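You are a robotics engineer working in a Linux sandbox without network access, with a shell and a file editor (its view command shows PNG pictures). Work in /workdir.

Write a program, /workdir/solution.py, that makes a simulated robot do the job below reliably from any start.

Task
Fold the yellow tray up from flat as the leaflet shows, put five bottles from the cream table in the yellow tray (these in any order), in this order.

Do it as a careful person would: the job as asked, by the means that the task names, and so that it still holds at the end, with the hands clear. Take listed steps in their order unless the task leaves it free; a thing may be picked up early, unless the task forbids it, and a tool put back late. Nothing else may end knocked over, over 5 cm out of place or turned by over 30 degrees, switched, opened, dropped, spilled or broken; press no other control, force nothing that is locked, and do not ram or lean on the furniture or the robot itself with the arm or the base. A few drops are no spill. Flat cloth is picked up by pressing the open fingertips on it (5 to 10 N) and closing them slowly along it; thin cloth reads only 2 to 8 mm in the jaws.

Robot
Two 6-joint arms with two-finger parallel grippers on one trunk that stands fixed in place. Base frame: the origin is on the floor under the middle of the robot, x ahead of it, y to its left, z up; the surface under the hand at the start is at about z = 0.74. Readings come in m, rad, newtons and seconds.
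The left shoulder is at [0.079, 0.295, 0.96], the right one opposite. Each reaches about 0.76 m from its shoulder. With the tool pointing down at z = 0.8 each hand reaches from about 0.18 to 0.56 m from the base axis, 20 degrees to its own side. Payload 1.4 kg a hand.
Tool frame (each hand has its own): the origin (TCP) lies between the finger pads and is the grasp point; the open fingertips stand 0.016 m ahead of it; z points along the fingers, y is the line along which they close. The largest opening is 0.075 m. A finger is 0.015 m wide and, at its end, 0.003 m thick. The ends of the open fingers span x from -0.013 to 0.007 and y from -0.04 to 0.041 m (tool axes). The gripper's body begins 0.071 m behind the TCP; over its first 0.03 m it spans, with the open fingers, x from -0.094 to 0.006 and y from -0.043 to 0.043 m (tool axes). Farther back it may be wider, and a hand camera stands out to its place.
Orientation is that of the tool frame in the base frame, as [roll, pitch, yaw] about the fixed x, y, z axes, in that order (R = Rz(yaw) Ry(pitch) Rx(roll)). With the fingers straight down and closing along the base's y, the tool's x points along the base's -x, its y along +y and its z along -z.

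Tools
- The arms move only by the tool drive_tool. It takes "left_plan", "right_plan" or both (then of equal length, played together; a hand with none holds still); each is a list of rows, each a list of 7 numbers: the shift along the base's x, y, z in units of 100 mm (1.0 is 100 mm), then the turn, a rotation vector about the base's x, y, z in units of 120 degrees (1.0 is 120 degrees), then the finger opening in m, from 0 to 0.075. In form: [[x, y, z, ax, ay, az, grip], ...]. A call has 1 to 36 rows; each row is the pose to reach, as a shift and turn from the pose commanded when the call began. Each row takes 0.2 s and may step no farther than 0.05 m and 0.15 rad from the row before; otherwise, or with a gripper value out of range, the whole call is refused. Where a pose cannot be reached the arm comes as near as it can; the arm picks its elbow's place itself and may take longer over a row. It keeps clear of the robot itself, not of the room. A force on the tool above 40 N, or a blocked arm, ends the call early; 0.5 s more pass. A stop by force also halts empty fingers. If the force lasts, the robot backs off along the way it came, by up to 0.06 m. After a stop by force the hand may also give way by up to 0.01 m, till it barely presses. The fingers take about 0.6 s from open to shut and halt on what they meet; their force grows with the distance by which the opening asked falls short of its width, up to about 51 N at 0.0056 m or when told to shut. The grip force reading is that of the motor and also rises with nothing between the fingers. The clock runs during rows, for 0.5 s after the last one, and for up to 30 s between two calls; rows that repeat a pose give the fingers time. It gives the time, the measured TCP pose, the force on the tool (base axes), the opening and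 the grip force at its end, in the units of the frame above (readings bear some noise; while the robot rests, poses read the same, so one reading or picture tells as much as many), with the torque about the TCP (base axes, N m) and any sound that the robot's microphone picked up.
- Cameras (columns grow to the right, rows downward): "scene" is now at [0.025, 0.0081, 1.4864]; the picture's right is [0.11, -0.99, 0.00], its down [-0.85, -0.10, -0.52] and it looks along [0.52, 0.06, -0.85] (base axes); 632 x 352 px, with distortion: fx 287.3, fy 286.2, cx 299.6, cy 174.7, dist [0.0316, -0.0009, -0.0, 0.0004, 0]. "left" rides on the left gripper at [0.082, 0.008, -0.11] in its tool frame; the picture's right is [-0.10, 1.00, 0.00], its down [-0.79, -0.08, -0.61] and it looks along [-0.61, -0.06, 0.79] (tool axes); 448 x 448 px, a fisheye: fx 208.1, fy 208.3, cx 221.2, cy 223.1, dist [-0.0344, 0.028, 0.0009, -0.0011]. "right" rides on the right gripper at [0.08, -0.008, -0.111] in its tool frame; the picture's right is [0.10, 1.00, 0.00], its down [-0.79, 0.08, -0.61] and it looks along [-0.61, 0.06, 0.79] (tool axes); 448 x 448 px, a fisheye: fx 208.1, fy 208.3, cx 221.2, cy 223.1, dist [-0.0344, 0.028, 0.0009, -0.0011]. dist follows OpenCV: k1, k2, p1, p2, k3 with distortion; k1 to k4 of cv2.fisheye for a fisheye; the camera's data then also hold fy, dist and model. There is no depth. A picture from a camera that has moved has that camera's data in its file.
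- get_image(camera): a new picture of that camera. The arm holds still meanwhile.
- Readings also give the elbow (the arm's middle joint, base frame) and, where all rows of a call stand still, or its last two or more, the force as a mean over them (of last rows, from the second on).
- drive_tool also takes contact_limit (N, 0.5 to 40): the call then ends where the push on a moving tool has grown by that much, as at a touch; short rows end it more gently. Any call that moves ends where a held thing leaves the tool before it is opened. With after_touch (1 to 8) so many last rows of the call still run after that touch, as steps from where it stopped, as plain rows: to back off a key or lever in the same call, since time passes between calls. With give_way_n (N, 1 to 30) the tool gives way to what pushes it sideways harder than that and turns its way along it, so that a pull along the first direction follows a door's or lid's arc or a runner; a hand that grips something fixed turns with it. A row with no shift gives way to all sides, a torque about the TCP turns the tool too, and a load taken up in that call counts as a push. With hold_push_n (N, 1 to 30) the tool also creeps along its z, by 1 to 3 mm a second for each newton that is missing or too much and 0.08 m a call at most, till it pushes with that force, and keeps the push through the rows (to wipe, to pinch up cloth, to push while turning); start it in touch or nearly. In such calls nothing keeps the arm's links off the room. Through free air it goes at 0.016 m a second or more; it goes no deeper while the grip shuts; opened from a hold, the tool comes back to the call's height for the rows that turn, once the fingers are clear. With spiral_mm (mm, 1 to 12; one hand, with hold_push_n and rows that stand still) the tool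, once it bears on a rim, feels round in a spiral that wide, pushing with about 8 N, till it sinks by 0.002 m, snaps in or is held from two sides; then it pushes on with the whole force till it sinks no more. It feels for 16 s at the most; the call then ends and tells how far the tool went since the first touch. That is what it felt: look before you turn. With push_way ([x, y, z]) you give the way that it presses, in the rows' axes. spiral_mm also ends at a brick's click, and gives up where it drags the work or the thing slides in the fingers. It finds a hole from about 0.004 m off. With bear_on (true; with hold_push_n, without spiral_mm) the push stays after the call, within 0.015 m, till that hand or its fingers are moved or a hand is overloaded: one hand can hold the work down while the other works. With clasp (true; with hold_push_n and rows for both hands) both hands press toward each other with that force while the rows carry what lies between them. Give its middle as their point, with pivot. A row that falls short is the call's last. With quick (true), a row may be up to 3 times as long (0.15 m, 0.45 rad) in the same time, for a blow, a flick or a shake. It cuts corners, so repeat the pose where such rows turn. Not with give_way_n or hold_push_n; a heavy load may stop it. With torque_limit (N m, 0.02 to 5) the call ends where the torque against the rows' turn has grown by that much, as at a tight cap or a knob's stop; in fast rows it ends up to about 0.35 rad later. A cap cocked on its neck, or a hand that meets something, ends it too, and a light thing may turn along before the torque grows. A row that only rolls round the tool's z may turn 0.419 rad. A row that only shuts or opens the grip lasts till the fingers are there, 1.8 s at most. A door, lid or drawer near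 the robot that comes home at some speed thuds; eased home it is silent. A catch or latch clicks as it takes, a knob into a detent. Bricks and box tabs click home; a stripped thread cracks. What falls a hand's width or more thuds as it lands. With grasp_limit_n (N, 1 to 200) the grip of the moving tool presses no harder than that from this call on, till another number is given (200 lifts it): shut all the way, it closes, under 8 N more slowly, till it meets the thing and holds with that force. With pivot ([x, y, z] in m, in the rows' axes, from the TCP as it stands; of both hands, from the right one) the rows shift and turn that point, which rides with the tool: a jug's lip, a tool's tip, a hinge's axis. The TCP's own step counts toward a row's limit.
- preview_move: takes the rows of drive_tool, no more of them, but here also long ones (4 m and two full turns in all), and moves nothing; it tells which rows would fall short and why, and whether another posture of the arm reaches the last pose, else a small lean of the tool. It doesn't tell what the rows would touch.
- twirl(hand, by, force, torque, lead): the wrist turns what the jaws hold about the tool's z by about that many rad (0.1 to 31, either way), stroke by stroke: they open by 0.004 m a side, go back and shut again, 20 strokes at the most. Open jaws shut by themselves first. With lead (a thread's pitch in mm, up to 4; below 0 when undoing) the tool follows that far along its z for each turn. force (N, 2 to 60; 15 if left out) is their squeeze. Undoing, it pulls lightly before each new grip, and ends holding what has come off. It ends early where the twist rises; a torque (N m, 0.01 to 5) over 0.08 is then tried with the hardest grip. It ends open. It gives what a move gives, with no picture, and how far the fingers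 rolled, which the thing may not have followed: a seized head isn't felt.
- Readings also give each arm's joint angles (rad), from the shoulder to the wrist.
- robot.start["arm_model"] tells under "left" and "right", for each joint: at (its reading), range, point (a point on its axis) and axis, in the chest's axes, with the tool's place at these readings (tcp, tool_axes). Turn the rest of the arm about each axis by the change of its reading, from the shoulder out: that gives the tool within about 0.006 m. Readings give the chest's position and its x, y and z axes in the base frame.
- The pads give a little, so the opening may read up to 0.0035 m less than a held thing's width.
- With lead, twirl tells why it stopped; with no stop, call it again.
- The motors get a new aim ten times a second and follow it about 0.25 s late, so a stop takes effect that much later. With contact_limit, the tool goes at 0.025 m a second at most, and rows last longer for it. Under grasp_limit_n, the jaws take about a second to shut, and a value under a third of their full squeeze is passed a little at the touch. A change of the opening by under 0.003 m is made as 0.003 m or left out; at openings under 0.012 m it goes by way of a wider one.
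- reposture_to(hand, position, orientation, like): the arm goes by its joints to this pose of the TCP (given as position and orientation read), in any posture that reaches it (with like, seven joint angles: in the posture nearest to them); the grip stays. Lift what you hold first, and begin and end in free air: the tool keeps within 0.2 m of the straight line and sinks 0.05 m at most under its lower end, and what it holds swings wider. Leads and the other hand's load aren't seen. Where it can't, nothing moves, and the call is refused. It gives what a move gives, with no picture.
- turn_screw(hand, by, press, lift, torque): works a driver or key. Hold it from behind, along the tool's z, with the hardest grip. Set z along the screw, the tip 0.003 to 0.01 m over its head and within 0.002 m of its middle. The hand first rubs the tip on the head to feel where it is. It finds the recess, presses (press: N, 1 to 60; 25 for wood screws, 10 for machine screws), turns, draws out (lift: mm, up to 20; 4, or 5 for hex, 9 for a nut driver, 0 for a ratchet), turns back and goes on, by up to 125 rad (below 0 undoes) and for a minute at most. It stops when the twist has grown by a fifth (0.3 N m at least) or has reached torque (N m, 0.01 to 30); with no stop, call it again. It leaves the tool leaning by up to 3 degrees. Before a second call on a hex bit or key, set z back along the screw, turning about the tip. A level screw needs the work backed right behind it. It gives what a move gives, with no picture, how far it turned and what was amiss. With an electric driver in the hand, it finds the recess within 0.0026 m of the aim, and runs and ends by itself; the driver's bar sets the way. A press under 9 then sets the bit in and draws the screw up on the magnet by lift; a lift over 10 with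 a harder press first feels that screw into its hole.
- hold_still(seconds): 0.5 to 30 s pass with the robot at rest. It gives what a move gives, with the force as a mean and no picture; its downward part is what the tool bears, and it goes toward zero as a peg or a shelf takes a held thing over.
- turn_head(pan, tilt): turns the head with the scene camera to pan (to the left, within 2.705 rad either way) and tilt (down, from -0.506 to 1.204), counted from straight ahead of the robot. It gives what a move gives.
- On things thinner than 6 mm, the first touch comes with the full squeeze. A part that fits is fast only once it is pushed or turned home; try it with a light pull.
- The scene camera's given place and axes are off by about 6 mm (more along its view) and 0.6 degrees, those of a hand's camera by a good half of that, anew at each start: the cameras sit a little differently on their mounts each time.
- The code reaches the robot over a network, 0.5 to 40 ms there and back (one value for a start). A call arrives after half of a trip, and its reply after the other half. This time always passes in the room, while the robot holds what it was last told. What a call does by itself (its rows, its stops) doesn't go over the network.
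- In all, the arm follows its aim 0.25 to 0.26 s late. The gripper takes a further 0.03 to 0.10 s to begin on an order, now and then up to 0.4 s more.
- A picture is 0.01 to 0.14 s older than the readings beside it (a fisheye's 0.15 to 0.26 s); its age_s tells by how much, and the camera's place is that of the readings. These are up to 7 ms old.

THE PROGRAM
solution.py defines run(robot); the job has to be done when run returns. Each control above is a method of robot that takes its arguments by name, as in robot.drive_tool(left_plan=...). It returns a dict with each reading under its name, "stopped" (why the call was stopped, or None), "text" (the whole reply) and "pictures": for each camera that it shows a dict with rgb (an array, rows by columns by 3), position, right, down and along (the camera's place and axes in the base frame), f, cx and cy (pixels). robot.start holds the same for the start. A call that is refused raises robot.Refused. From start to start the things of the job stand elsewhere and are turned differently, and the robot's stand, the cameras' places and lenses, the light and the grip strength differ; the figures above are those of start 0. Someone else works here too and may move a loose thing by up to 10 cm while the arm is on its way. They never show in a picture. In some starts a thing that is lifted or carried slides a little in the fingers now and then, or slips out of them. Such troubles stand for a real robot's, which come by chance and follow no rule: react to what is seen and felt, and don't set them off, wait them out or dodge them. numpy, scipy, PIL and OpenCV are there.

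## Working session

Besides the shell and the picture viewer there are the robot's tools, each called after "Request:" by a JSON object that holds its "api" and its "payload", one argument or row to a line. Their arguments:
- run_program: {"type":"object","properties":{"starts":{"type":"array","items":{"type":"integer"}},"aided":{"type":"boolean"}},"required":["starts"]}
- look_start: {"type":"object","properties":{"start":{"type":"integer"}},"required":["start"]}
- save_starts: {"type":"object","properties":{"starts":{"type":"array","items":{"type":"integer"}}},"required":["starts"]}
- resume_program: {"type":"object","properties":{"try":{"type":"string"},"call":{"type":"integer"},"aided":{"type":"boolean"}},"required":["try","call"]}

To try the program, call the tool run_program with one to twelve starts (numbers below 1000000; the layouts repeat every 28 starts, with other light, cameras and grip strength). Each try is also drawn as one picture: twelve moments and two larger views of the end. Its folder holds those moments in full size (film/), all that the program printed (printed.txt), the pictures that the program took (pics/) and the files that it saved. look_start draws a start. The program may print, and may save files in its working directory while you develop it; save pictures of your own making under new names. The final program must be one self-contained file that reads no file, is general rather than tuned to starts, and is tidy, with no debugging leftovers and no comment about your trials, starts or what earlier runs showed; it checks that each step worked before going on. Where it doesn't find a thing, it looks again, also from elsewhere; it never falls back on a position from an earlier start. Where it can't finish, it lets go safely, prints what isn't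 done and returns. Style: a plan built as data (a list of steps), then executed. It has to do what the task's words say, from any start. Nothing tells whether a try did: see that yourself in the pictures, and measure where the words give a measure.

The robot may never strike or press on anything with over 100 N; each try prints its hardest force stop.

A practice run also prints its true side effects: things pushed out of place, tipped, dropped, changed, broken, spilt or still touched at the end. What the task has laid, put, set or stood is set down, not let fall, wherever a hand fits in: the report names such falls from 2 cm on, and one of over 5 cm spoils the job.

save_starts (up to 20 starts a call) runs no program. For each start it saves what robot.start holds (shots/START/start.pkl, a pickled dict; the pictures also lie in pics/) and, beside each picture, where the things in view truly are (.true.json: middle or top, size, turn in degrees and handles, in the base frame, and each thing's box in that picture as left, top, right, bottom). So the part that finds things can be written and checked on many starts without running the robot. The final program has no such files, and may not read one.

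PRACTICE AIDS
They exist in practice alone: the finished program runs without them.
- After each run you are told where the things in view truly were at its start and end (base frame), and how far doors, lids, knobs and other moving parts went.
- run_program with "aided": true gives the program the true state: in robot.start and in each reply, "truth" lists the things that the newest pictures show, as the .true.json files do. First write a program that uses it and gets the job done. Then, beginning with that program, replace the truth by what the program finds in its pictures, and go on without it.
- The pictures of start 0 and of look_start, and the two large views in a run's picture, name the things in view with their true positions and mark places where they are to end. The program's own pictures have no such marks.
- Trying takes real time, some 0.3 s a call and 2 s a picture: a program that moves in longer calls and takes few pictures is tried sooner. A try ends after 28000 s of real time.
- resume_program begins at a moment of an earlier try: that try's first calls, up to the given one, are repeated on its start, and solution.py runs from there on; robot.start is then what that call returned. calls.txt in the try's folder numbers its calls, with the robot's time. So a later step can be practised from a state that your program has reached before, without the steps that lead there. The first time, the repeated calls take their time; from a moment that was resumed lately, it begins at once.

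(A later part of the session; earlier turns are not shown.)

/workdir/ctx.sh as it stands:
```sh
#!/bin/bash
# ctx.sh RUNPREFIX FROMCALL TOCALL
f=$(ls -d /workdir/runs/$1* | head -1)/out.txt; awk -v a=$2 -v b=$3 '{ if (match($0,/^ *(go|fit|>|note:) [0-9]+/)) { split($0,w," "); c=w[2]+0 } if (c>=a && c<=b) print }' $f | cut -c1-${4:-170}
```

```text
truly, at the start (base frame, m): yellow tray middle [0.448, 0.092, 0.741], turned -79.0 degrees; bottle middle [0.519, 0.413, 0.778], turned -22.0 degrees; yellow tray inside top [0.452, 0.093, 0.743], turned -79.0 degrees; bottle middle [0.644, -0.218, 0.778], turned -98.0 degrees; bottle middle [0.516, 0.345, 0.778], turned 105.0 degrees; bottle middle [0.453, 0.393, 0.778], turned -107.0 degrees; bottle middle [0.498, -0.182, 0.778], turned 164.0 degrees; yellow tray right front ear middle [0.384, -0.063, 0.741], turned to 0.0 degrees (shut 90.0, open 0.0); yellow tray left front ear middle [0.331, 0.213, 0.741], turned to 0.0 degrees (shut 90.0, open 0.0); yellow tray left wall top middle [0.417, 0.254, 0.741], turned to 0.0 degrees (shut 90.0, open 0.0); yellow tray left outer wall middle [0.422, 0.227, 0.741], turned to 0.0 degrees (shut 90.0, open 0.0); yellow tray left inner wall middle [0.412, 0.281, 0.741], turned to 0.0 degrees (shut 90.0, open 0.0); yellow tray front wall middle [0.357, 0.075, 0.741], turned to 0.0 degrees (shut 90.0, open 0.0); yellow tray right outer wall middle [0.474, -0.043, 0.741], turned to 0.0 degrees (shut 90.0, open 0.0); yellow tray right wall top middle [0.479, -0.07, 0.741], turned to 0.0 degrees (shut 90.0, open 0.0); yellow tray right inner wall middle [0.484, -0.096, 0.741], turned to 0.0 degrees (shut 90.0, open 0.0)
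truly, at the end (base frame, m): yellow tray middle [0.483, 0.095, 0.741], turned -108.0 degrees; bottle middle [0.649, 0.391, 0.778], turned 56.0 degrees; yellow tray inside top [0.487, 0.094, 0.743], turned -108.0 degrees; bottle middle [0.644, -0.218, 0.778], turned -98.0 degrees; bottle middle [0.453, 0.393, 0.778], turned -107.0 degrees; bottle middle [0.498, -0.182, 0.778], turned 164.0 degrees; bottle middle [0.519, 0.413, 0.778], turned -22.0 degrees; yellow tray front wall middle [0.417, 0.116, 0.766], turned to 89.8 degrees (shut 90.0, open 0.0); yellow tray right front ear middle [0.412, 0.0, 0.764], turned to 86.5 degrees (shut 90.0, open 0.0); yellow tray right outer wall middle [0.442, -0.031, 0.756], turned to 36.9 degrees (shut 90.0, open 0.0); yellow tray right wall top middle [0.436, -0.052, 0.772], turned to 1.0 degrees (shut 90.0, open 0.0); yellow tray right back ear middle [0.486, -0.023, 0.766], turned to 86.7 degrees (shut 90.0, open 0.0); yellow tray right inner wall middle [0.429, -0.072, 0.789], turned to 1.1 degrees (shut 90.0, open 0.0); yellow tray back wall middle [0.549, 0.074, 0.766], turned to 87.6 degrees (shut 90.0, open 0.0); yellow tray left wall top middle [0.516, 0.2, 0.79], turned to 81.3 degrees (shut 90.0, open 0.0); yellow tray left inner wall middle [0.515, 0.197, 0.767], turned to 97.8 degrees (shut 90.0, open 0.0)
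truly, parts that move: yellow tray right front ear turns from 90 (shut) to 0 (open) degrees: 0 at the start, 0 to 128.5 on the way, 86.5 at the end; yellow tray left front ear turns from 90 (shut) to 0 (open) degrees: 0 at the start, 0 to 132.8 on the way, 89.6 at the end; yellow tray left wall top turns from 90 (shut) to 0 (open) degrees: 0 at the start, 0 to 98.9 on the way, 81.3 at the end; yellow tray left outer wall turns from 90 (shut) to 0 (open) degrees: 0 at the start, 0 to 90.9 on the way, 89.5 at the end; yellow tray left inner wall turns from 90 (shut) to 0 (open) degrees: 0 at the start, 0 to 110.1 on the way, 97.8 at the end; yellow tray front wall turns from 90 (shut) to 0 (open) degrees: 0 at the start, 0 to 91.5 on the way, 89.8 at the end; yellow tray right outer wall turns from 90 (shut) to 0 (open) degrees: 0 at the start, 0 to 39 on the way, 36.9 at the end; yellow tray right wall top turns from 90 (shut) to 0 (open) degrees: 0 at the start, 0 to 8.2 on the way, 1 at the end

start 31: the program ran to its end; ended at 884 s after 338 calls; force stops 0; side effects: stall tray is still touched; stall tray front is still touched; picture: runs/091_start31/film.png
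truly, at the start (base frame, m): yellow tray middle [0.413, 0.193, 0.741], turned -114.0 degrees; bottle middle [0.409, 0.437, 0.778], turned -12.0 degrees; yellow tray inside top [0.417, 0.191, 0.743], turned -114.0 degrees; bottle middle [0.373, -0.139, 0.778], turned -179.0 degrees; bottle middle [0.324, 0.456, 0.778], turned -77.0 degrees; bottle middle [0.432, -0.091, 0.778], turned -85.0 degrees; bottle middle [0.511, 0.502, 0.778], turned 123.0 degrees; yellow tray right inner wall middle [0.336, 0.017, 0.741], turned to 0.0 degrees (shut 90.0, open 0.0); yellow tray right wall top middle [0.347, 0.042, 0.741], turned to 0.0 degrees (shut 90.0, open 0.0); yellow tray left front ear middle [0.386, 0.358, 0.741], turned to 0.0 degrees (shut 90.0, open 0.0); yellow tray right front ear middle [0.273, 0.101, 0.741], turned to 0.0 degrees (shut 90.0, open 0.0); yellow tray front wall middle [0.328, 0.23, 0.741], turned to 0.0 degrees (shut 90.0, open 0.0); yellow tray right outer wall middle [0.358, 0.067, 0.741], turned to 0.0 degrees (shut 90.0, open 0.0); yellow tray right back ear middle [0.441, 0.027, 0.741], turned to 0.0 degrees (shut 90.0, open 0.0); yellow tray left outer wall middle [0.469, 0.318, 0.741], turned to 0.0 degrees (shut 90.0, open 0.0); yellow tray left wall top middle [0.48, 0.343, 0.741], turned to 0.0 degrees (shut 90.0, open 0.0)
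truly, at the end (base frame, m): yellow tray middle [0.358, 0.213, 0.741], turned -102.0 degrees; bottle middle [0.354, 0.494, 0.778], turned -85.0 degrees; yellow tray inside top [0.362, 0.212, 0.743], turned -102.0 degrees; bottle middle [0.273, 0.428, 0.778], turned -37.0 degrees; bottle middle [0.537, 0.358, 0.778], turned 110.0 degrees; bottle middle [0.432, -0.091, 0.778], turned -85.0 degrees; bottle middle [0.373, -0.139, 0.778], turned -179.0 degrees; yellow tray front wall middle [0.291, 0.227, 0.766], turned to 91.6 degrees (shut 90.0, open 0.0); yellow tray right wall top middle [0.335, 0.105, 0.79], turned to 82.3 degrees (shut 90.0, open 0.0); yellow tray left inner wall middle [0.38, 0.317, 0.766], turned to 93.6 degrees (shut 90.0, open 0.0); yellow tray left outer wall middle [0.382, 0.324, 0.766], turned to 89.4 degrees (shut 90.0, open 0.0); yellow tray right inner wall middle [0.335, 0.109, 0.767], turned to 96.7 degrees (shut 90.0, open 0.0); yellow tray right outer wall middle [0.334, 0.102, 0.766], turned to 89.5 degrees (shut 90.0, open 0.0); yellow tray left wall top middle [0.381, 0.321, 0.79], turned to 85.6 degrees (shut 90.0, open 0.0); yellow tray back wall middle [0.425, 0.198, 0.766], turned to 89.5 degrees (shut 90.0, open 0.0); tray leaflet middle [0.688, 0.218, 0.873], turned -94.0 degrees
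truly, parts that move: yellow tray right inner wall turns from 90 (shut) to 0 (open) degrees: 0 at the start, 0 to 109.4 on the way, 96.7 at the end; yellow tray right wall top turns from 90 (shut) to 0 (open) degrees: 0 at the start, 0 to 100 on the way, 82.3 at the end; yellow tray left front ear turns from 90 (shut) to 0 (open) degrees: 0 at the start, 0 to 136 on the way, 89.6 at the end; yellow tray right front ear turns from 90 (shut) to 0 (open) degrees: 0 at the start, 0 to 127.8 on the way, 89.6 at the end; yellow tray front wall turns from 90 (shut) to 0 (open) degrees: 0 at the start, 0 to 91.9 on the way, 91.6 at the end; yellow tray right outer wall turns from 90 (shut) to 0 (open) degrees: 0 at the start, 0 to 90.6 on the way, 89.5 at the end; yellow tray right back ear turns from 90 (shut) to 0 (open) degrees: 0 at the start, -1 to 132 on the way, 89.6 at the end; yellow tray left outer wall turns from 90 (shut) to 0 (open) degrees: 0 at the start, 0 to 91 on the way, 89.4 at the end

start 32: the program ran to its end; ended at 1013 s after 379 calls; force stops 1, the hardest at 40 N; side effects: none; picture: runs/091_start32/film.png
truly, at the start (base frame, m): yellow tray middle [0.417, 0.146, 0.741], turned -96.0 degrees; bottle middle [0.44, 0.449, 0.778], turned 10.0 degrees; yellow tray inside top [0.421, 0.145, 0.743], turned -96.0 degrees; bottle middle [0.343, 0.416, 0.778], turned -86.0 degrees; bottle middle [0.353, -0.1, 0.778], turned -174.0 degrees; bottle middle [0.528, 0.423, 0.778], turned 106.0 degrees; bottle middle [0.603, -0.121, 0.778], turned -66.0 degrees; yellow tray right front ear middle [0.311, 0.016, 0.741], turned to 0.0 degrees (shut 90.0, open 0.0); yellow tray right outer wall middle [0.402, 0.009, 0.741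], turned to 0.0 degrees (shut 90.0, open 0.0); yellow tray right wall top middle [0.399, -0.018, 0.741], turned to 0.0 degrees (shut 90.0, open 0.0); yellow tray left front ear middle [0.341, 0.295, 0.741], turned to 0.0 degrees (shut 90.0, open 0.0); yellow tray right inner wall middle [0.397, -0.045, 0.741], turned to 0.0 degrees (shut 90.0, open 0.0); yellow tray front wall middle [0.325, 0.156, 0.741], turned to 0.0 degrees (shut 90.0, open 0.0); yellow tray left outer wall middle [0.432, 0.282, 0.741], turned to 0.0 degrees (shut 90.0, open 0.0); yellow tray left wall top middle [0.435, 0.31, 0.741], turned to 0.0 degrees (shut 90.0, open 0.0); yellow tray left inner wall middle [0.438, 0.336, 0.741], turned to 0.0 degrees (shut 90.0, open 0.0)
truly, at the end (base frame, m): yellow tray middle [0.44, 0.079, 0.741], turned -84.0 degrees; bottle middle [0.408, 0.141, 0.781], turned -118.0 degrees; yellow tray inside top [0.444, 0.079, 0.743], turned -84.0 degrees; bottle middle [0.44, 0.077, 0.781], turned 3.0 degrees; bottle middle [0.475, 0.015, 0.781], turned 117.0 degrees; bottle middle [0.421, 0.013, 0.781], turned -175.0 degrees; bottle middle [0.461, 0.147, 0.781], turned -80.0 degrees; deer card middle [0.353, -0.352, 0.824], turned -90.0 degrees; yellow tray left wall top middle [0.429, 0.188, 0.789], turned to 93.6 degrees (shut 90.0, open 0.0); fish card middle [0.415, -0.43, 0.824], turned -90.0 degrees; yellow tray left outer wall middle [0.429, 0.191, 0.766], turned to 89.4 degrees (shut 90.0, open 0.0); yellow tray left inner wall middle [0.43, 0.184, 0.765], turned to 85.6 degrees (shut 90.0, open 0.0); yellow tray front wall middle [0.372, 0.072, 0.766], turned to 90.7 degrees (shut 90.0, open 0.0); yellow tray right wall top middle [0.452, -0.031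, 0.79], turned to 88.5 degrees (shut 90.0, open 0.0); car card middle [0.471, -0.508, 0.824], turned -90.0 degrees; yellow tray right outer wall middle [0.452, -0.034, 0.766], turned to 89.4 degrees (shut 90.0, open 0.0)
truly, parts that move: yellow tray right front ear turns from 90 (shut) to 0 (open) degrees: 0 at the start, 0 to 129.2 on the way, 89.6 at the end; yellow tray right outer wall turns from 90 (shut) to 0 (open) degrees: 0 at the start, 0 to 90.6 on the way, 89.4 at the end; yellow tray right wall top turns from 90 (shut) to 0 (open) degrees: 0 at the start, 0 to 100.1 on the way, 88.5 at the end; yellow tray left front ear turns from 90 (shut) to 0 (open) degrees: 0 at the start, 0 to 130.2 on the way, 89.6 at the end; yellow tray right inner wall turns from 90 (shut) to 0 (open) degrees: 0 at the start, 0 to 109.3 on the way, 90.7 at the end; yellow tray front wall turns from 90 (shut) to 0 (open) degrees: 0 at the start, 0 to 92.1 on the way, 90.7 at the end; yellow tray left outer wall turns from 90 (shut) to 0 (open) degrees: 0 at the start, 0 to 90.7 on the way, 89.4 at the end; yellow tray left wall top turns from 90 (shut) to 0 (open) degrees: 0 at the start, -0.1 to 98.6 on the way, 93.6 at the end

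start 33: the program ran to its end; ended at 1013 s after 383 calls; force stops 0; side effects: none; picture: runs/091_start33/film.png
truly, at the start (base frame, m): yellow tray middle [0.384, 0.14, 0.741], turned -87.0 degrees; bottle middle [0.409, -0.113, 0.778], turned -175.0 degrees; yellow tray inside top [0.388, 0.14, 0.743], turned -87.0 degrees; bottle middle [0.388, 0.408, 0.778], turned -83.0 degrees; bottle middle [0.463, 0.42, 0.778], turned 2.0 degrees; bottle middle [0.623, -0.166, 0.778], turned -101.0 degrees; bottle middle [0.62, 0.413, 0.778], turned 54.0 degrees; yellow tray left front ear middle [0.286, 0.276, 0.741], turned to 0.0 degrees (shut 90.0, open 0.0); yellow tray right front ear middle [0.299, -0.005, 0.741], turned to 0.0 degrees (shut 90.0, open 0.0); yellow tray left outer wall middle [0.378, 0.278, 0.741], turned to 0.0 degrees (shut 90.0, open 0.0); yellow tray left wall top middle [0.376, 0.305, 0.741], turned to 0.0 degrees (shut 90.0, open 0.0); yellow tray left inner wall middle [0.375, 0.332, 0.741], turned to 0.0 degrees (shut 90.0, open 0.0); yellow tray right outer wall middle [0.391, 0.003, 0.741], turned to 0.0 degrees (shut 90.0, open 0.0); yellow tray right wall top middle [0.392, -0.024, 0.741], turned to 0.0 degrees (shut 90.0, open 0.0); yellow tray right inner wall middle [0.394, -0.051, 0.741], turned to 0.0 degrees (shut 90.0, open 0.0); yellow tray front wall middle [0.291, 0.136, 0.741], turned to -0.0 degrees (shut 90.0, open 0.0)
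truly, at the end (base frame, m): yellow tray middle [0.423, 0.184, 0.741], turned -96.0 degrees; bottle middle [0.407, 0.246, 0.781], turned -112.0 degrees; yellow tray inside top [0.427, 0.183, 0.743], turned -96.0 degrees; bottle middle [0.443, 0.115, 0.781], turned -37.0 degrees; bottle middle [0.391, 0.12, 0.781], turned 151.0 degrees; bottle middle [0.456, 0.247, 0.781], turned 55.0 degrees; bottle middle [0.425, 0.186, 0.781], turned -158.0 degrees; deer card middle [0.353, -0.352, 0.824], turned -90.0 degrees; yellow tray front wall middle [0.354, 0.191, 0.766], turned to 89.5 degrees (shut 90.0, open 0.0); yellow tray left wall top middle [0.434, 0.293, 0.79], turned to 90.2 degrees (shut 90.0, open 0.0); fish card middle [0.415, -0.43, 0.824], turned -90.0 degrees; yellow tray left inner wall middle [0.434, 0.29, 0.766], turned to 89.0 degrees (shut 90.0, open 0.0); yellow tray left outer wall middle [0.434, 0.297, 0.766], turned to 89.4 degrees (shut 90.0, open 0.0); yellow tray right wall top middle [0.412, 0.074, 0.79], turned to 89.8 degrees (shut 90.0, open 0.0); yellow tray right inner wall middle [0.412, 0.078, 0.766], turned to 89.4 degrees (shut 90.0, open 0.0); yellow tray back wall middle [0.492, 0.177, 0.766], turned to 89.4 degrees (shut 90.0, open 0.0)
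truly, parts that move: yellow tray left front ear turns from 90 (shut) to 0 (open) degrees: 0 at the start, 0 to 131.1 on the way, 89.6 at the end; yellow tray right front ear turns from 90 (shut) to 0 (open) degrees: 0 at the start, 0 to 128.6 on the way, 89.6 at the end; yellow tray left outer wall turns from 90 (shut) to 0 (open) degrees: 0 at the start, -1.1 to 90.8 on the way, 89.4 at the end; yellow tray left wall top turns from 90 (shut) to 0 (open) degrees: 0 at the start, -0.3 to 99.2 on the way, 90.2 at the end; yellow tray left inner wall turns from 90 (shut) to 0 (open) degrees: 0 at the start, -0.1 to 110.6 on the way, 89 at the end; yellow tray right outer wall turns from 90 (shut) to 0 (open) degrees: 0 at the start, 0 to 90.6 on the way, 89.4 at the end; yellow tray right wall top turns from 90 (shut) to 0 (open) degrees: 0 at the start, 0 to 99.9 on the way, 89.8 at the end; yellow tray right inner wall turns from 90 (shut) to 0 (open) degrees: 0 at the start, 0 to 109.8 on the way, 89.4 at the end

start 34: the program ran to its end; ended at 713 s after 265 calls; force stops 1, the hardest at 40 N; side effects: none; picture: runs/091_start34/film.png
truly, at the start (base frame, m): yellow tray middle [0.488, 0.134, 0.741], turned -117.0 degrees; bottle middle [0.361, -0.213, 0.778], turned -160.0 degrees; yellow tray inside top [0.492, 0.132, 0.743], turned -117.0 degrees; bottle middle [0.48, 0.374, 0.778], turned -34.0 degrees; bottle middle [0.594, 0.368, 0.778], turned 66.0 degrees; bottle middle [0.475, -0.176, 0.778], turned -88.0 degrees; bottle middle [0.364, 0.353, 0.778], turned -69.0 degrees; yellow tray right front ear middle [0.342, 0.051, 0.741], turned to 0.0 degrees (shut 90.0, open 0.0); yellow tray left front ear middle [0.47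, 0.301, 0.741], turned to 0.0 degrees (shut 90.0, open 0.0); yellow tray right inner wall middle [0.401, -0.037, 0.741], turned to 0.0 degrees (shut 90.0, open 0.0); yellow tray right wall top middle [0.413, -0.013, 0.741], turned to 0.0 degrees (shut 90.0, open 0.0); yellow tray right outer wall middle [0.425, 0.012, 0.741], turned to 0.0 degrees (shut 90.0, open 0.0); yellow tray front wall middle [0.405, 0.177, 0.741], turned to 0.0 degrees (shut 90.0, open 0.0); yellow tray left outer wall middle [0.551, 0.257, 0.741], turned to 0.0 degrees (shut 90.0, open 0.0); yellow tray left wall top middle [0.563, 0.281, 0.741], turned to 0.0 degrees (shut 90.0, open 0.0); yellow tray left inner wall middle [0.575, 0.305, 0.741], turned to 0.0 degrees (shut 90.0, open 0.0)
truly, at the end (base frame, m): yellow tray middle [0.482, 0.068, 0.741], turned -107.0 degrees; bottle middle [0.355, 0.385, 0.778], turned -106.0 degrees; yellow tray inside top [0.486, 0.067, 0.743], turned -107.0 degrees; bottle middle [0.633, 0.364, 0.778], turned 13.0 degrees; bottle middle [0.467, -0.207, 0.778], turned -86.0 degrees; bottle middle [0.48, 0.374, 0.778], turned -34.0 degrees; bottle middle [0.361, -0.213, 0.778], turned -160.0 degrees; yellow tray front wall middle [0.415, 0.088, 0.766], turned to 89.4 degrees (shut 90.0, open 0.0); yellow tray right front ear middle [0.412, -0.028, 0.765], turned to 86.3 degrees (shut 90.0, open 0.0); yellow tray right outer wall middle [0.443, -0.059, 0.756], turned to 36.1 degrees (shut 90.0, open 0.0); yellow tray right wall top middle [0.437, -0.08, 0.772], turned to 1.1 degrees (shut 90.0, open 0.0); yellow tray right back ear middle [0.487, -0.051, 0.766], turned to 85.9 degrees (shut 90.0, open 0.0); yellow tray right inner wall middle [0.43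, -0.101, 0.789], turned to 1.2 degrees (shut 90.0, open 0.0); yellow tray back wall middle [0.549, 0.047, 0.766], turned to 87.7 degrees (shut 90.0, open 0.0); yellow tray left front ear middle [0.477, 0.184, 0.765], turned to 89.6 degrees (shut 90.0, open 0.0); yellow tray left wall top middle [0.514, 0.173, 0.79], turned to 83.9 degrees (shut 90.0, open 0.0)
truly, parts that move: yellow tray right front ear turns from 90 (shut) to 0 (open) degrees: 0 at the start, 0 to 127.8 on the way, 86.3 at the end; yellow tray left front ear turns from 90 (shut) to 0 (open) degrees: 0 at the start, 0 to 134.6 on the way, 89.6 at the end; yellow tray right inner wall turns from 90 (shut) to 0 (open) degrees: 0 at the start, 0 to 5.3 on the way, 1.2 at the end; yellow tray right wall top turns from 90 (shut) to 0 (open) degrees: 0 at the start, 0 to 6.2 on the way, 1.1 at the end; yellow tray right outer wall turns from 90 (shut) to 0 (open) degrees: 0 at the start, 0 to 38.4 on the way, 36.1 at the end; yellow tray front wall turns from 90 (shut) to 0 (open) degrees: 0 at the start, 0 to 91.3 on the way, 89.4 at the end; yellow tray left outer wall turns from 90 (shut) to 0 (open) degrees: 0 at the start, 0 to 90.7 on the way, 89.4 at the end; yellow tray left wall top turns from 90 (shut) to 0 (open) degrees: 0 at the start, 0 to 98.8 on the way, 83.9 at the end

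start 35: the program ran to its end; ended at 906 s after 339 calls; force stops 0; side effects: none; picture: runs/091_start35/film.png
truly, at the start (base frame, m): yellow tray middle [0.378, 0.149, 0.741], turned -103.0 degrees; bottle middle [0.374, -0.162, 0.778], turned 169.0 degrees; yellow tray inside top [0.382, 0.149, 0.743], turned -103.0 degrees; bottle middle [0.544, -0.067, 0.778], turned -69.0 degrees; bottle middle [0.419, 0.444, 0.778], turned 20.0 degrees; bottle middle [0.315, 0.437, 0.778], turned -71.0 degrees; bottle middle [0.505, 0.414, 0.778], turned 124.0 degrees; yellow tray right front ear middle [0.258, 0.032, 0.741], turned to 0.0 degrees (shut 90.0, open 0.0); yellow tray right wall top middle [0.342, -0.011, 0.741], turned to 0.0 degrees (shut 90.0, open 0.0); yellow tray right outer wall middle [0.348, 0.015, 0.741], turned to 0.0 degrees (shut 90.0, open 0.0); yellow tray right inner wall middle [0.336, -0.038, 0.741], turned to 0.0 degrees (shut 90.0, open 0.0); yellow tray front wall middle [0.287, 0.17, 0.741], turned to 0.0 degrees (shut 90.0, open 0.0); yellow tray right back ear middle [0.437, -0.008, 0.741], turned to 0.0 degrees (shut 90.0, open 0.0); yellow tray left front ear middle [0.319, 0.307, 0.741], turned to 0.0 degrees (shut 90.0, open 0.0); yellow tray left outer wall middle [0.408, 0.284, 0.741], turned to 0.0 degrees (shut 90.0, open 0.0); yellow tray back wall middle [0.469, 0.129, 0.741], turned to 0.0 degrees (shut 90.0, open 0.0)
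truly, at the end (base frame, m): yellow tray middle [0.395, 0.151, 0.741], turned -96.0 degrees; bottle middle [0.433, 0.214, 0.781], turned -17.0 degrees; yellow tray inside top [0.399, 0.151, 0.743], turned -96.0 degrees; bottle middle [0.396, 0.151, 0.781], turned 84.0 degrees; bottle middle [0.377, 0.215, 0.781], turned -70.0 degrees; bottle middle [0.362, 0.085, 0.781], turned 139.0 degrees; bottle middle [0.412, 0.083, 0.781], turned -103.0 degrees; deer card middle [0.303, -0.352, 0.824], turned -90.0 degrees; yellow tray left wall top middle [0.408, 0.261, 0.789], turned to 91.4 degrees (shut 90.0, open 0.0); fish card middle [0.365, -0.43, 0.824], turned -90.0 degrees; yellow tray front wall middle [0.327, 0.159, 0.766], turned to 90.7 degrees (shut 90.0, open 0.0); yellow tray left inner wall middle [0.407, 0.257, 0.766], turned to 87.7 degrees (shut 90.0, open 0.0); yellow tray left outer wall middle [0.408, 0.264, 0.766], turned to 89.4 degrees (shut 90.0, open 0.0); yellow tray right wall top middle [0.383, 0.042, 0.79], turned to 89.7 degrees (shut 90.0, open 0.0); yellow tray back wall middle [0.464, 0.143, 0.766], turned to 89.5 degrees (shut 90.0, open 0.0); car card middle [0.421, -0.508, 0.824], turned -90.0 degrees
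truly, parts that move: yellow tray right front ear turns from 90 (shut) to 0 (open) degrees: 0 at the start, 0 to 125.3 on the way, 89.6 at the end; yellow tray right wall top turns from 90 (shut) to 0 (open) degrees: 0 at the start, 0 to 100.1 on the way, 89.7 at the end; yellow tray right outer wall turns from 90 (shut) to 0 (open) degrees: 0 at the start, 0 to 90.6 on the way, 89.4 at the end; yellow tray right inner wall turns from 90 (shut) to 0 (open) degrees: 0 at the start, 0 to 108.8 on the way, 89.4 at the end; yellow tray front wall turns from 90 (shut) to 0 (open) degrees: 0 at the start, 0 to 91.6 on the way, 90.7 at the end; yellow tray right back ear turns from 90 (shut) to 0 (open) degrees: 0 at the start, -1.1 to 128.6 on the way, 89.6 at the end; yellow tray left front ear turns from 90 (shut) to 0 (open) degrees: 0 at the start, 0 to 134.2 on the way, 89.6 at the end; yellow tray left outer wall turns from 90 (shut) to 0 (open) degrees: 0 at the start, 0 to 90.6 on the way, 89.4 at the end
```

```bash
cd /workdir; for d in runs/091_*; do echo "== $d"; grep -E "TROUBLE|ALL DONE|GAVE|Error|note:|FAIL" $d/out.txt | grep -v "click, click" | sed 's/ | .*//' | cut -c1-150; done
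```

```text
== runs/091_start24
  fit 159 FAIL [[72, 13]] moved [0. 0.] 0.0 
!! TROUBLE 6 call 159 the right camera does not show the tray as expected
   note: 177 ['stopped in row 9 (right hand): the force on the tool passed its limit at 40 N (the readings are from after the stop); the commanded pos
!! TROUBLE 6 call 177 the right arm was stopped: stopped in row 9 (right hand): the force on the tool passed its limit at 40 N (the readings are from 
   note: 268 ['the right forearm leant on something, up to 4 N']
ALL DONE t 988.8 mishaps 2
== runs/091_start27
!! TROUBLE 2 call 79 no place was found to work on the tray
!! TROUBLE 2 call 82 no place was found to work on the tray
!! TROUBLE 2 call 85 no place was found to work on the tray
!! TROUBLE 2 call 88 no place was found to work on the tray
GAVE UP
== runs/091_start28
!! TROUBLE 10 call 238 the left arm was stopped: stopped in row 4 (left hand): the force on the tool passed its limit at 40 N (the readings are from a
  fit 249 FAIL [[137, 61]] moved [0. 0.] 0.0 
!! TROUBLE 10 call 249 the right camera does not show the tray as expected
  fit 255 FAIL [[138, 59]] moved [0. 0.] 0.0 
!! TROUBLE 10 call 255 the right camera does not show the tray as expected
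  fit 261 FAIL [[136, 58]] moved [0. 0.] 0.0 
!! TROUBLE 10 call 261 the right camera does not show the tray as expected
GAVE UP
== runs/091_start29
ALL DONE t 901.8 mishaps 0
== runs/091_start30
!! TROUBLE 10 call 233 the left arm was stopped: stopped in row 4 (left hand): the force on the tool passed its limit at 40 N (the readings are from a
  fit 244 FAIL [[134, 59]] moved [0. 0.] 0.0 
!! TROUBLE 10 call 244 the right camera does not show the tray as expected
  fit 250 FAIL [[134, 57]] moved [0. 0.] 0.0 
!! TROUBLE 10 call 250 the right camera does not show the tray as expected
  fit 256 FAIL [[134, 59]] moved [0. 0.] 0.0 
!! TROUBLE 10 call 256 the right camera does not show the tray as expected
GAVE UP
== runs/091_start31
   note: 295 ['right hand out of reach, approached as far as the arm can: row 6 (row 6: the arm would meet the other arm; short by 0.006 m and 0.017 r
!! TROUBLE 11 call 295 the right arm was stopped: out of reach
   note: 311 ['right hand out of reach, approached as far as the arm can: row 4 (row 4: the arm would meet the other arm; short by 0.011 m and 0.0 rad
!! TROUBLE 11 call 311 the right arm was stopped: out of reach
   note: 324 ['right hand out of reach, approached as far as the arm can: row 31 (row 31: the arm would meet the other arm; short by 0.004 m and 0.017
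!! TROUBLE 11 call 324 the right arm was stopped: out of reach
   note: 337 ['right hand out of reach, approached as far as the arm can: row 27 (row 27: the arm would meet the other arm; short by 0.006 m and 0.017
!! TROUBLE 11 call 337 the right arm was stopped: out of reach
GAVE UP
== runs/091_start32
   note: 302 ['stopped in row 4 (right hand): the force on the tool passed its limit at 40 N (the readings are from after the stop); the commanded pos
!! TROUBLE 11 call 302 the right arm was stopped: stopped in row 4 (right hand): the force on the tool passed its limit at 40 N (the readings are from
ALL DONE t 1012.4 mishaps 1
== runs/091_start33
ALL DONE t 1012.4 mishaps 0
== runs/091_start34
!! TROUBLE 10 call 242 the left arm was stopped: stopped in row 5 (left hand): the force on the tool passed its limit at 40 N (the readings are from a
  fit 253 FAIL [[137, 53]] moved [0. 0.] 0.0 
!! TROUBLE 10 call 253 the right camera does not show the tray as expected
  fit 259 FAIL [[136, 53]] moved [0. 0.] 0.0 
!! TROUBLE 10 call 259 the right camera does not show the tray as expected
  fit 265 FAIL [[137, 56]] moved [0. 0.] 0.0 
!! TROUBLE 10 call 265 the right camera does not show the tray as expected
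GAVE UP
== runs/091_start35
   note: 226 ['stopped in row 2 (left hand): the held thing left the tool; the commanded pose is now the measured one']
ALL DONE t 905.6 mishaps 0
== runs/091_start47
ALL DONE t 915.9 mishaps 0
== runs/091_start54
!! TROUBLE 6 call 185 the right hand had no room to fold ear
   note: 197 ['stopped in row 36 (right hand): the force on the tool passed its limit at 40 N (the readings are from after the stop); the commanded po
!! TROUBLE 6 call 197 the right arm was stopped: stopped in row 36 (right hand): the force on the tool passed its limit at 40 N (the readings are from
   note: 199 ['stopped in row 9 (right hand): the force on the tool passed its limit at 40 N (the readings are from after the stop); the commanded pos
   note: 216 ['stopped in row 36 (right hand): the force on the tool passed its limit at 40 N (the readings are from after the stop); the commanded po
!! TROUBLE 6 call 216 the right arm was stopped: stopped in row 36 (right hand): the force on the tool passed its limit at 40 N (the readings are from
   note: 218 ['stopped in row 1 (right hand): the force on the tool passed its limit at 40 N (the readings are from after the stop); the commanded pos
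   note: 220 ['stopped in row 9 (right hand): the force on the tool passed its limit at 40 N (the readings are from after the stop); the commanded pos
   note: 237 ['stopped in row 35 (right hand): the force on the tool passed its limit at 40 N (the readings are from after the stop); the commanded po
!! TROUBLE 6 call 237 the right arm was stopped: stopped in row 35 (right hand): the force on the tool passed its limit at 40 N (the readings are from
GAVE UP
```

```bash
cd /workdir; ./ctx.sh 091_start28 225 250 200; echo; ./ctx.sh 091_start30 225 234 200; echo; ./ctx.sh 091_start32 294 325 200; echo;  ./ctx.sh 091_start31 280 312 200
```

```text
   go 225 lag [-0.1  3.2 -1.2] f [-0.  -3.3 -2.3] w 0.0423 e-+=92 t+=21 i+=12
   go 226 lag [-0.   1.3 -1.4] f [-0.1 -3.4 -1.9] w 0.0476 e++=92 e-+=95 t+=34
   go 227 lag [0.1 1.1 0.1] f [ 0.1 -3.7 -3.1] w 0.0513 e-+=98 t+=43
   go 228 lag [ 0.8 -1.7  2.1] f [ 0.3 -3.6 -4.4] w 0.0541 e++=95 t+=55
   go 229 lag [ 0.6 -5.9 -3.5] f [-0.2 -2.5 -2.9] w 0.057 e++=97 t+=76
   go 230 lag [ 0.  -6.2  0.4] f [-0.1 -1.5 -3.7] w 0.057 t+=80
   go 231 lag [ 0.7 -5.4  0.5] f [-0.1 -0.7 -4.1] w 0.057 t+=89
   go 232 lag [ 0.8 -2.8 -0.7] f [-0.2 -0.3 -4.1] w 0.057 e++=94 e-+=94 t+=99 i+=15
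   go 233 lag [ 0.1 -4.1  1. ] f [-0.   0.3 -5.1] w 0.0488 i+=22
   go 234 lag [-0.9 -4.6 -5.4] f [-0.3  1.1 -3.7] w 0.0379 i+=40
   go 235 lag [-1.6 -1.3 -4. ] f [-0.6  1.3 -1.7] w 0.0258 e++=92 i+=53
   go 236 lag [-1.2 -3.4  2. ] f [ 0.4  0.6 -1.4] w 0.0338 e-+=92 i+=48
   go 237 lag [-1.3 -2.3  2. ] f [ 0.5  0.6 -1.8] w 0.0087 e++=90 e-+=90 t+=73 i+=108
   note: 238 ['heard: click, click', 'stopped in row 4 (left hand): the force on the tool passed its limit at 40 N (the readings are from after the stop); the commanded pose is now the measured one']
!! TROUBLE 10 call 238 the left arm was stopped: stopped in row 4 (left hand): the force on the tool passed its limit at 40 N (the readings are from after the stop); the commanded pose is now the meas
  fit 247 OK [[134, 79], [109, 89], [124, 36]] moved [10.1 -6.4] 0.2 o+=90 t+=72 i+=107 | 89 82 97
  bottles [[0.39, 0.37], [0.39, -0.2], [0.51, -0.21], [0.64, 0.34], [0.45, 0.42]]
## 10 roll the left end in and latch it t=598.9
  place (0.46 0.10 -18) -> (0.46 0.10 -18) margin 5
 > 247 right clamp {'u': -0.052, 'lean': 20, 'roll': 90} m5
  fit 249 FAIL [[137, 61]] moved [0. 0.] 0.0  | w+=88
!! TROUBLE 10 call 249 the right camera does not show the tray as expected | w+=80 e++=88 e+-=88 w-=53 e-+=92 e--=92 o+=90 t+=72 i+=107 o-=40 | w+=88 w-=89 e++=90 e-+=90 o+=89 t+=82 i+=97 e+-=86 e--=8

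   go 225 lag [ 1.8 -5.7  0.4] f [-0.4  1.1 -3.7] w 0.0584 e-+=90 t+=79
   go 226 lag [ 1.2 -0.8 -2.9] f [-0.9  1.4 -2.7] w 0.0584 e++=92 o+=87 t+=95
   go 227 lag [ 0.3 -2.3 -0.9] f [-1.5  1.8 -1.2] w 0.0554 e++=89 t+=99
   go 228 lag [ 0.3 -1.   3.3] f [-1.1  1.9 -2.1] w 0.0487 i+=19
   go 229 lag [0.3 2.  4.2] f [-0.6  1.4 -3.2] w 0.038 i+=31
   go 230 lag [-1.   7.4  2. ] f [-0.1  0.2 -3.9] w 0.0254 o+=90 i+=52
   go 231 lag [-0.6  3.7  5.8] f [ 1.  -0.5 -2.2] w 0.0342 i+=46
   go 232 lag [-0.4  2.4  7.1] f [ 1.7 -0.  -4.4] w 0.0084 t+=70 i+=110
   note: 233 ['heard: click, click', 'stopped in row 4 (left hand): the force on the tool passed its limit at 40 N (the readings are from after the stop); the commanded pose is now the measured one']
!! TROUBLE 10 call 233 the left arm was stopped: stopped in row 4 (left hand): the force on the tool passed its limit at 40 N (the readings are from after the stop); the commanded pose is now the meas

   go 294 lag [-0.3  2.9  0.6] f [ 0.8 -0.2 -4.6] w 0.0578 t-=79
   go 295 lag [ 1.   2.1 -1.8] f [ 0.5 -0.8 -3.4] w 0.0578 t-=97
   go 296 lag [2.2 2.6 2.1] f [ 0.4 -1.  -4.1] w 0.0548 t-=100 i-=15
   go 297 lag [2.  1.5 2.3] f [ 0.1 -1.3 -3.4] w 0.0489 i-=27
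   go 298 lag [1.5 3.  1.9] f [-0.2 -1.9 -2.7] w 0.038 i-=39
   go 299 lag [1.3 3.1 1. ] f [-0.3 -2.6 -2.2] w 0.0256 i-=54
   go 300 lag [1.4 6.6 4.7] f [ 0.3 -0.7 -1.7] w 0.0336 i-=47
   go 301 lag [3.1 6.9 6.6] f [ 0.3 -0.8 -2.4] w 0.0086 t-=71 i-=109
   note: 302 ['stopped in row 4 (right hand): the force on the tool passed its limit at 40 N (the readings are from after the stop); the commanded pose is now the measured one']
!! TROUBLE 11 call 302 the right arm was stopped: stopped in row 4 (right hand): the force on the tool passed its limit at 40 N (the readings are from after the stop); the commanded pose is now the me
  fit 311 OK [[112, 98], [117, 108], [116, 110]] moved [12.8  0.2] -1.0 o-=90 t-=72 i-=107 | 99 80 90
  bottles [[0.35, -0.17], [0.57, -0.23], [0.41, 0.43], [0.32, 0.43], [0.65, -0.21]]
## 11 roll the right end in and latch it t=800.1
  place (0.45 0.07 5) -> (0.45 0.07 5) margin 8
 > 311 left clamp {'u': 0.068, 'lean': -20, 'roll': -90} m8
  fit 313 OK [[97, 70]] moved [-5.6  0.7] 0.1  | 
   go 314 lag [-3.2  2.2 -0.4] f [ 0.4 -0.3 -8.7] w 0.068 
   go 315 lag [-13.3   2.8  -1.1] f [ 1.3 -0.1 -8.5] w 0.0021 
 > 316 right latch {'tilt': 10} m8
  fit 318 OK [[69, 58]] moved [-11.5  -5.2] 0.9  | 
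   go 319 lag [-0.5  2.   1.6] f [ 0.3 -0.3 -0.8] w 0.0338 
   note: 320 ['heard: click, click']
   go 320 lag [ 0.1  1.9 -0.9] f [ 0.1 -0.3 -0.3] w 0.0086 
   go 321 lag [-2.4 -0.5 -4.8] f [-0.1 -0.3  2.2] w 0.0137 
   go 322 lag [-2.  -1.5 -3.3] f [0.2 0.  0.2] w 0.0296 w+=89
 > 322 right press_ridge {'tilt': 0.0, 'roll': 90} m8
  fit 324 OK [[91, 74]] moved [ 1.4 -3.2] -0.3  | 
   go 325 lag [0.4 2.8 0. ] f [ 0.1 -0.4  0.1] w 0.0 

   go 280 lag [0.5 9.3 3. ] f [ 0.1  2.3 -4.4] w 0.0576 t-=80
   go 281 lag [ 0.3  7.9 -2.2] f [ 0.   0.6 -1.9] w 0.0576 t-=99
   go 282 lag [0.3 8.7 1.9] f [-0.1 -0.8 -1. ] w 0.0546 i-=17
   go 283 lag [0.4 9.  6.6] f [-0.1 -1.7 -1.2] w 0.0485 i-=19
   go 284 lag [ 1.9  8.9 10. ] f [-0.2 -2.2 -2.7] w 0.0381 i-=22
   go 285 lag [ 1.9  5.  10.2] f [-0.3 -1.8 -6.2] w 0.0253 i-=42
   go 286 lag [ 2.2  8.2 12.8] f [-0.1 -0.3 -2. ] w 0.0339 i-=38
   go 287 lag [ 1.9 11.8 10.1] f [ 0.1 -1.3  0.1] w 0.0179 t-=90 i-=72
   go 288 lag [3.  0.7 2.6] f [-0.3  1.  -5.9] w 0.0221 t-=72 i-=99
   go 289 lag [ 3.2 -2.8  2.1] f [-0.3  1.4 -6.1] w 0.0085 i-=109
   note: 290 ['heard: click, click']
   go 290 lag [ 2.2 -3.4 -5. ] f [-0.6  0.   2.2] w 0.0134 t-=80 i-=100
   go 291 lag [ 0.6 -4.1 -3.5] f [-0.3  0.   3. ] w 0.0306 
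 > 291 right press_ridge {'tilt': 30, 'roll': 90} m8
  fit 293 OK [[62, 51]] moved [ 2.4 -1.1] 0.4  | 
   go 294 lag [ 0.2 -0.6  0.3] f [-0.7 -0.4  0.9] w 0.0 
   note: 295 ['right hand out of reach, approached as far as the arm can: row 6 (row 6: the arm would meet the other arm; short by 0.006 m and 0.017 rad)']
!! TROUBLE 11 call 295 the right arm was stopped: out of reach | w+=90 e++=90 e+-=88 w-=90 e-+=90 e--=92 o+=90 t+=90 i+=90 o-=90 t-=78 i-=101 | w+=88 w-=92 e++=90 e-+=90 o+=89 t+=86 i+=94 e+-=90 e--=9
  fit 303 OK [[120, 111], [130, 101], [115, 109]] moved [ 1.3 -0.9] -1.0 o-=90 t-=72 i-=107 | 90 97 82
  bottles [[0.37, -0.15], [0.43, -0.1], [0.28, 0.42], [0.37, 0.49], [0.55, 0.35]]
## 11 roll the right end in and latch it t=768.9
  place (0.39 0.20 -18) -> (0.39 0.20 -18) margin 8
 > 303 left clamp {'u': 0.068, 'lean': -20, 'roll': -90} m8
  fit 305 OK [[88, 67]] moved [-2.  -0.2] 0.2  | w+=89 t-=82
   go 306 lag [-5.7 -2.8 -2.3] f [-0.1  0.4 -5.9] w 0.0682 
   go 307 lag [-13.8  -2.   -1.9] f [ 0.9  0.1 -7. ] w 0.0021 
 > 308 right press_ridge {'tilt': 20, 'roll': 90} m7
  fit 310 OK [[74, 62]] moved [-3.7  3.3] 0.7  | 
   note: 311 ['right hand out of reach, approached as far as the arm can: row 4 (row 4: the arm would meet the other arm; short by 0.011 m and 0.0 rad)']
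!! TROUBLE 11 call 311 the right arm was stopped: out of reach | w+=90 e++=90 e+-=88 w-=90 e-+=90 e--=92 o+=90 t+=90 i+=90 o-=90 t-=72 i-=107 | w+=90 w-=92 e++=90 e-+=90 o+=89 t+=86 i+=94 e+-=90 e--=9
```

```bash
cd /workdir; ./ctx.sh 091_start54 168 200 230; echo; ./ctx.sh 091_start24 150 182 230; echo; ./ctx.sh 091_start27 40 82 200 | grep -v "  go"
```

```text
  fit 172 OK [[153, 147], [136, 118], [119, 110]] moved [11.6 -0.2] -0.0  | w-=51
  bottles [[0.41, 0.48], [0.37, -0.18], [0.65, -0.03], [0.63, 0.48], [0.67, 0.43]]
  place (0.47 0.16 18) -> (0.43 0.09 6) margin 8
 > 172 left clamp {'u': 0.068, 'lean': -20, 'roll': -90} m8
  fit 174 OK [[159, 118]] moved [-3.9  3. ] 0.1  | 
   go 175 lag [-1.8  1.   0.1] f [ 0.1 -0.  -7.8] w 0.068 
   go 176 lag [-13.3   2.7  -1.1] f [ 1.2  0.  -8.5] w 0.0029 w-=91
  fit 180 OK [[102, 98], [131, 121]] moved [5.7 1.5] 2.0  | w-=87
  fit 185 OK [[169, 159], [130, 116], [128, 122]] moved [10.2  1. ] -2.0  | w-=52
  bottles [[0.41, 0.48], [0.37, -0.18], [0.65, -0.03], [0.63, 0.48], [0.67, 0.44]]
!! TROUBLE 6 call 185 the right hand had no room to fold ear | w+=78 e++=92 w-=53 e-+=88 | w+=78 w-=52 e++=86 e-+=87 e+-=-1
  fit 188 OK [[169, 158], [130, 117], [128, 121]] moved [ 0.4 -0.1] -0.0  | 
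  bottles [[0.41, 0.48], [0.37, -0.18], [0.65, -0.03], [0.63, 0.48], [0.67, 0.44]]
## 6 turn in the far right ear t=538.3
  place (0.45 0.09 6) -> (0.43 0.09 6) margin 8
 > 188 left clamp {'u': 0.068, 'lean': -20, 'roll': -90} m8
  fit 190 OK [[164, 115]] moved [-3.9  3.6] -0.1  | 
   go 191 lag [-1.9  0.8 -0.2] f [ 0.3 -0.  -8.2] w 0.0677 
   go 192 lag [-13.6   2.   -1.7] f [ 1.3  0.  -9.1] w 0.0022 w-=92
  fit 196 OK [[99, 96], [131, 123]] moved [ 7.7 -0.1] 0.7  | w-=88
 > 196 right fold_ear {'lean': 25, 'roll': -90} m-1
   note: 197 ['stopped in row 36 (right hand): the force on the tool passed its limit at 40 N (the readings are from after the stop); the commanded pose is now the measured one']
!! TROUBLE 6 call 197 the right arm was stopped: stopped in row 36 (right hand): the force on the tool passed its limit at 40 N (the readings are from after the stop); the commanded pose is now the measured one | w+=78 e++=92 w-=9
   note: 199 ['stopped in row 9 (right hand): the force on the tool passed its limit at 40 N (the readings are from after the stop); the commanded pose is now the measured one']

  fit 151 OK [[160, 110]] moved [-2.   3.6] -0.4  | 
   go 152 lag [-4.8  4.3 -1.6] f [ 0.5 -0.4 -8.4] w 0.0683 
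   go 153 lag [-15.2   6.   -3.2] f [ 1.6  0.  -7.8] w 0.0028 w-=92
  fit 157 OK [[108, 106], [128, 118]] moved [ 9.8 -0.7] 0.8  | w-=88
 > 157 right fold_ear {'lean': 25, 'roll': 90} m0
  fit 159 FAIL [[72, 13]] moved [0. 0.] 0.0  | 
!! TROUBLE 6 call 159 the right camera does not show the tray as expected | w+=81 e++=88 w-=90 e-+=92 e--=44 | w+=80 w-=88 e++=87 e-+=86 e+-=-1 e--=37
  fit 165 OK [[154, 149], [130, 126], [125, 114]] moved [9.5 0.7] -1.4  | w-=53
  bottles [[0.41, -0.19], [0.53, -0.21], [0.39, 0.39], [0.67, 0.34], [0.63, 0.41]]
## 6 turn in the far right ear t=490.0
  place (0.46 0.14 -7) -> (0.44 0.14 -6) margin 7
 > 165 left clamp {'u': 0.068, 'lean': -20, 'roll': -90} m7
  fit 167 OK [[157, 106]] moved [-1.4  6.7] -0.3  | 
   go 168 lag [-5.1  1.9 -2.1] f [ 0.3 -0.1 -8.2] w 0.0675 
   go 169 lag [-14.    1.1  -2.5] f [ 0.8  0.  -6.6] w 0.0024 w-=91
  fit 173 OK [[109, 107], [132, 120]] moved [ 8.6 -4.1] 0.2  | w-=87
 > 173 right fold_ear {'lean': 25, 'roll': 90} m4
  fit 175 OK [[71, 63]] moved [4.1 2.2] 0.2  | 
   go 176 lag [-0.5  1.5  0.6] f [-0.8 -4.8 13.5] w 0.0745 
   note: 177 ['stopped in row 9 (right hand): the force on the tool passed its limit at 40 N (the readings are from after the stop); the commanded pose is now the measured one']
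!! TROUBLE 6 call 177 the right arm was stopped: stopped in row 9 (right hand): the force on the tool passed its limit at 40 N (the readings are from after the stop); the commanded pose is now the measured one | w+=81 e++=88 e+-=1

  fit 41 OK [[154, 134]] moved [0.8 0.4] -0.0  | 
  fit 43 OK [[154, 123]] moved [0.6 0.3] 0.0  | 
  fit 45 OK [[150, 121]] moved [ 0.7 -1.7] -0.3  | 
  fit 47 OK [[150, 120]] moved [-0.3 -0.4] -0.2  | 
  landed [3.6 1.6 0.1]
  fit 50 OK [[159, 131], [72, 68]] moved [ 2.2 -0.6] 0.0 w-=-1 e--=8 | 0 7
 > 50 right flick {'tilt': 8} m8
  fit 52 OK [[156, 127]] moved [-2.7  1.3] 0.4  | 
  fit 54 OK [[150, 113]] moved [1.1 0.8] -0.1  | 
  fit 56 OK [[154, 117]] moved [-1.2 -1.3] -0.0  | 
  fit 58 OK [[147, 113]] moved [2.2 0.4] -0.1  | 
  fit 60 OK [[151, 116]] moved [-0.8 -0.4] -0.1  | 
  fit 62 OK [[146, 113]] moved [0.  1.5] 0.2  | 
  landed [2.9 1.7 0.1]
  fit 65 OK [[146, 127], [72, 69]] moved [ 2.  -2.5] -0.1 w-=-1 e--=21 | 0 21
 > 65 right stroke {'top': 75, 'tilt': 45} m8
  fit 67 OK [[157, 131]] moved [-0.8  1.5] 0.2  | 
  fit 73 OK [[145, 137], [74, 68]] moved [ 0.5 -0.4] 0.1 w-=38 e--=38 | 40 37
  fit 79 OK [[175, 162], [124, 111], [173, 154]] moved [4.7 3.7] -0.0  | 
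  bottles [[0.47, -0.24], [0.45, 0.25], [0.63, 0.29], [0.71, -0.2], [0.55, 0.32]]
CHECKPOINT 1 call 79
## 2 crease the far wall t=201.4
  place (0.52 0.02 -15) -> (0.52 0.09 30) margin -6
!! TROUBLE 2 call 79 no place was found to work on the tray | w-=38 e--=38 | w-=40 e--=36
  fit 82 OK [[175, 163], [125, 112], [173, 154]] moved [0.4 0.3] -0.0  | 
  bottles [[0.47, -0.24], [0.45, 0.25], [0.63, 0.29], [0.71, -0.2], [0.55, 0.32]]
## 2 crease the far wall t=201.4
  place (0.52 0.02 -15) -> (0.52 0.09 30) margin -6
!! TROUBLE 2 call 82 no place was found to work on the tray | w-=38 e--=38 | w-=40 e--=36
```

```bash
cd /workdir; ls runs/091_start54 | head -30; ls runs/091_start54/film runs/091_start54/pics | tail -42 | tr '\n' ' '; sed -n 195,200p runs/091_start54/calls.txt | cut -c1-300; grep -n "def guess" -A32 src/f_sight.py
```

```text
calls.txt
ck_0.pkl
ck_1.pkl
ck_2.pkl
ck_3.pkl
ck_4.pkl
ck_5.pkl
film
film.png
out.txt
pics
printed.txt
solution.py
x_036.pkl
x_046.pkl
x_049.pkl
x_051.pkl
x_053.pkl
x_055.pkl
x_058.pkl
x_060.pkl
x_066.pkl
x_068.pkl
x_074.pkl
x_080.pkl
x_106.pkl
x_112.pkl
x_114.pkl
x_116.pkl
x_118.pkl
213_scene.json 213_scene.png 214_left.json 214_left.png 215_right.json 215_right.png 216_scene.json 216_scene.png 217_left.json 217_left.png 218_right.json 218_right.png 220_left.json 220_left.png 225_scene.json 225_scene.png 226_right.json 226_right.png 236_scene.json 236_scene.png 237_left.json 237_left.png 238_right.json 238_right.png 240_left.json 240_left.png 245_scene.json 245_scene.png 246_right.json 246_right.png 257_scene.json 257_scene.png 258_left.json 258_left.png 259_right.json 259_right.png 261_left.json 261_left.png 266_scene.json 266_scene.png 267_right.json 267_right.png 195 558.9 s get_image
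196 559.0 s get_image
197 567.5 s drive_tool
198 568.3 s reposture_to
199 571.2 s drive_tool
200 572.0 s reposture_to
89:def guess(tray, cameras, hinge):
90-    """Try a crease at all angles and keep the one that the pictures bear out best; in doubt, the one expected.
91-
92-    An end that was rolled in before is tried shut and at all stages of springing open."""
93-    shapes = [{hinge: angle} for angle in np.arange(-4, 93, 4.)]
94-    if hinge[0] == 'outer' and tray.angles['top', hinge[1]] > CURLED:
95-        stages = [(outer, *curl) for outer in range(12, 73, 6) for curl in ((12, 4), (45, 8), (56, 62))] + [(90, 72, 107)]
96-        shapes = [end_shape(hinge[1], *bends) for bends in stages]
97-    trials = [tray.folded(shape).frames() for shape in shapes]
98-    scores = A([-.15 * abs(shape[hinge] - tray.angles[hinge]) for shape in shapes])
99-    for camera in cameras:
100-        card = cv2.morphologyEx((camera.card > .5).astype(np.uint8), cv2.MORPH_CLOSE, np.ones((7, 7), np.uint8))
101-        area = (np.linalg.norm(tray.centre - camera.p) / camera.f[0]) ** 2 / 2e-5
102-        evidence = (camera.card - 1 + grown(card, 1)) * (1 - camera.hidden) * (1 - silhouette(camera, trials[0], ~MOVES[hinge])) * area
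103-        scores += [evidence[silhouette(camera, frames, MOVES[hinge]) > 0].sum()
104-                   + .5 * Edges(camera, frames, 4 if camera.fisheye else 1.5, MOVES[hinge]).score() for frames in trials]
105-    tray.angles.update(shapes[np.argmax(scores)])
106-
107-
108-class Map:
109-    """A grid over the table's plane, rows along x and columns along y."""
110-
111-    def __init__(self, low, high, z, cell):
112-        self.low, self.cell = A(low, float), cell
113-        self.x, self.y = (np.arange(a, b, cell) for a, b in zip(low, high))
114-        self.points = np.stack(np.broadcast_arrays(self.x[:, None], self.y, z), -1)
115-
116-    def draw(self, polygons):
117-        image = np.zeros(self.points.shape[:2], np.uint8)
118-        for corners in polygons:
119-            cv2.fillConvexPoly(image, np.round((corners[:, :2] - self.low) / self.cell * 16).astype(np.int32)[:, ::-1], 1, shift=4)
120-        return image
121-
```

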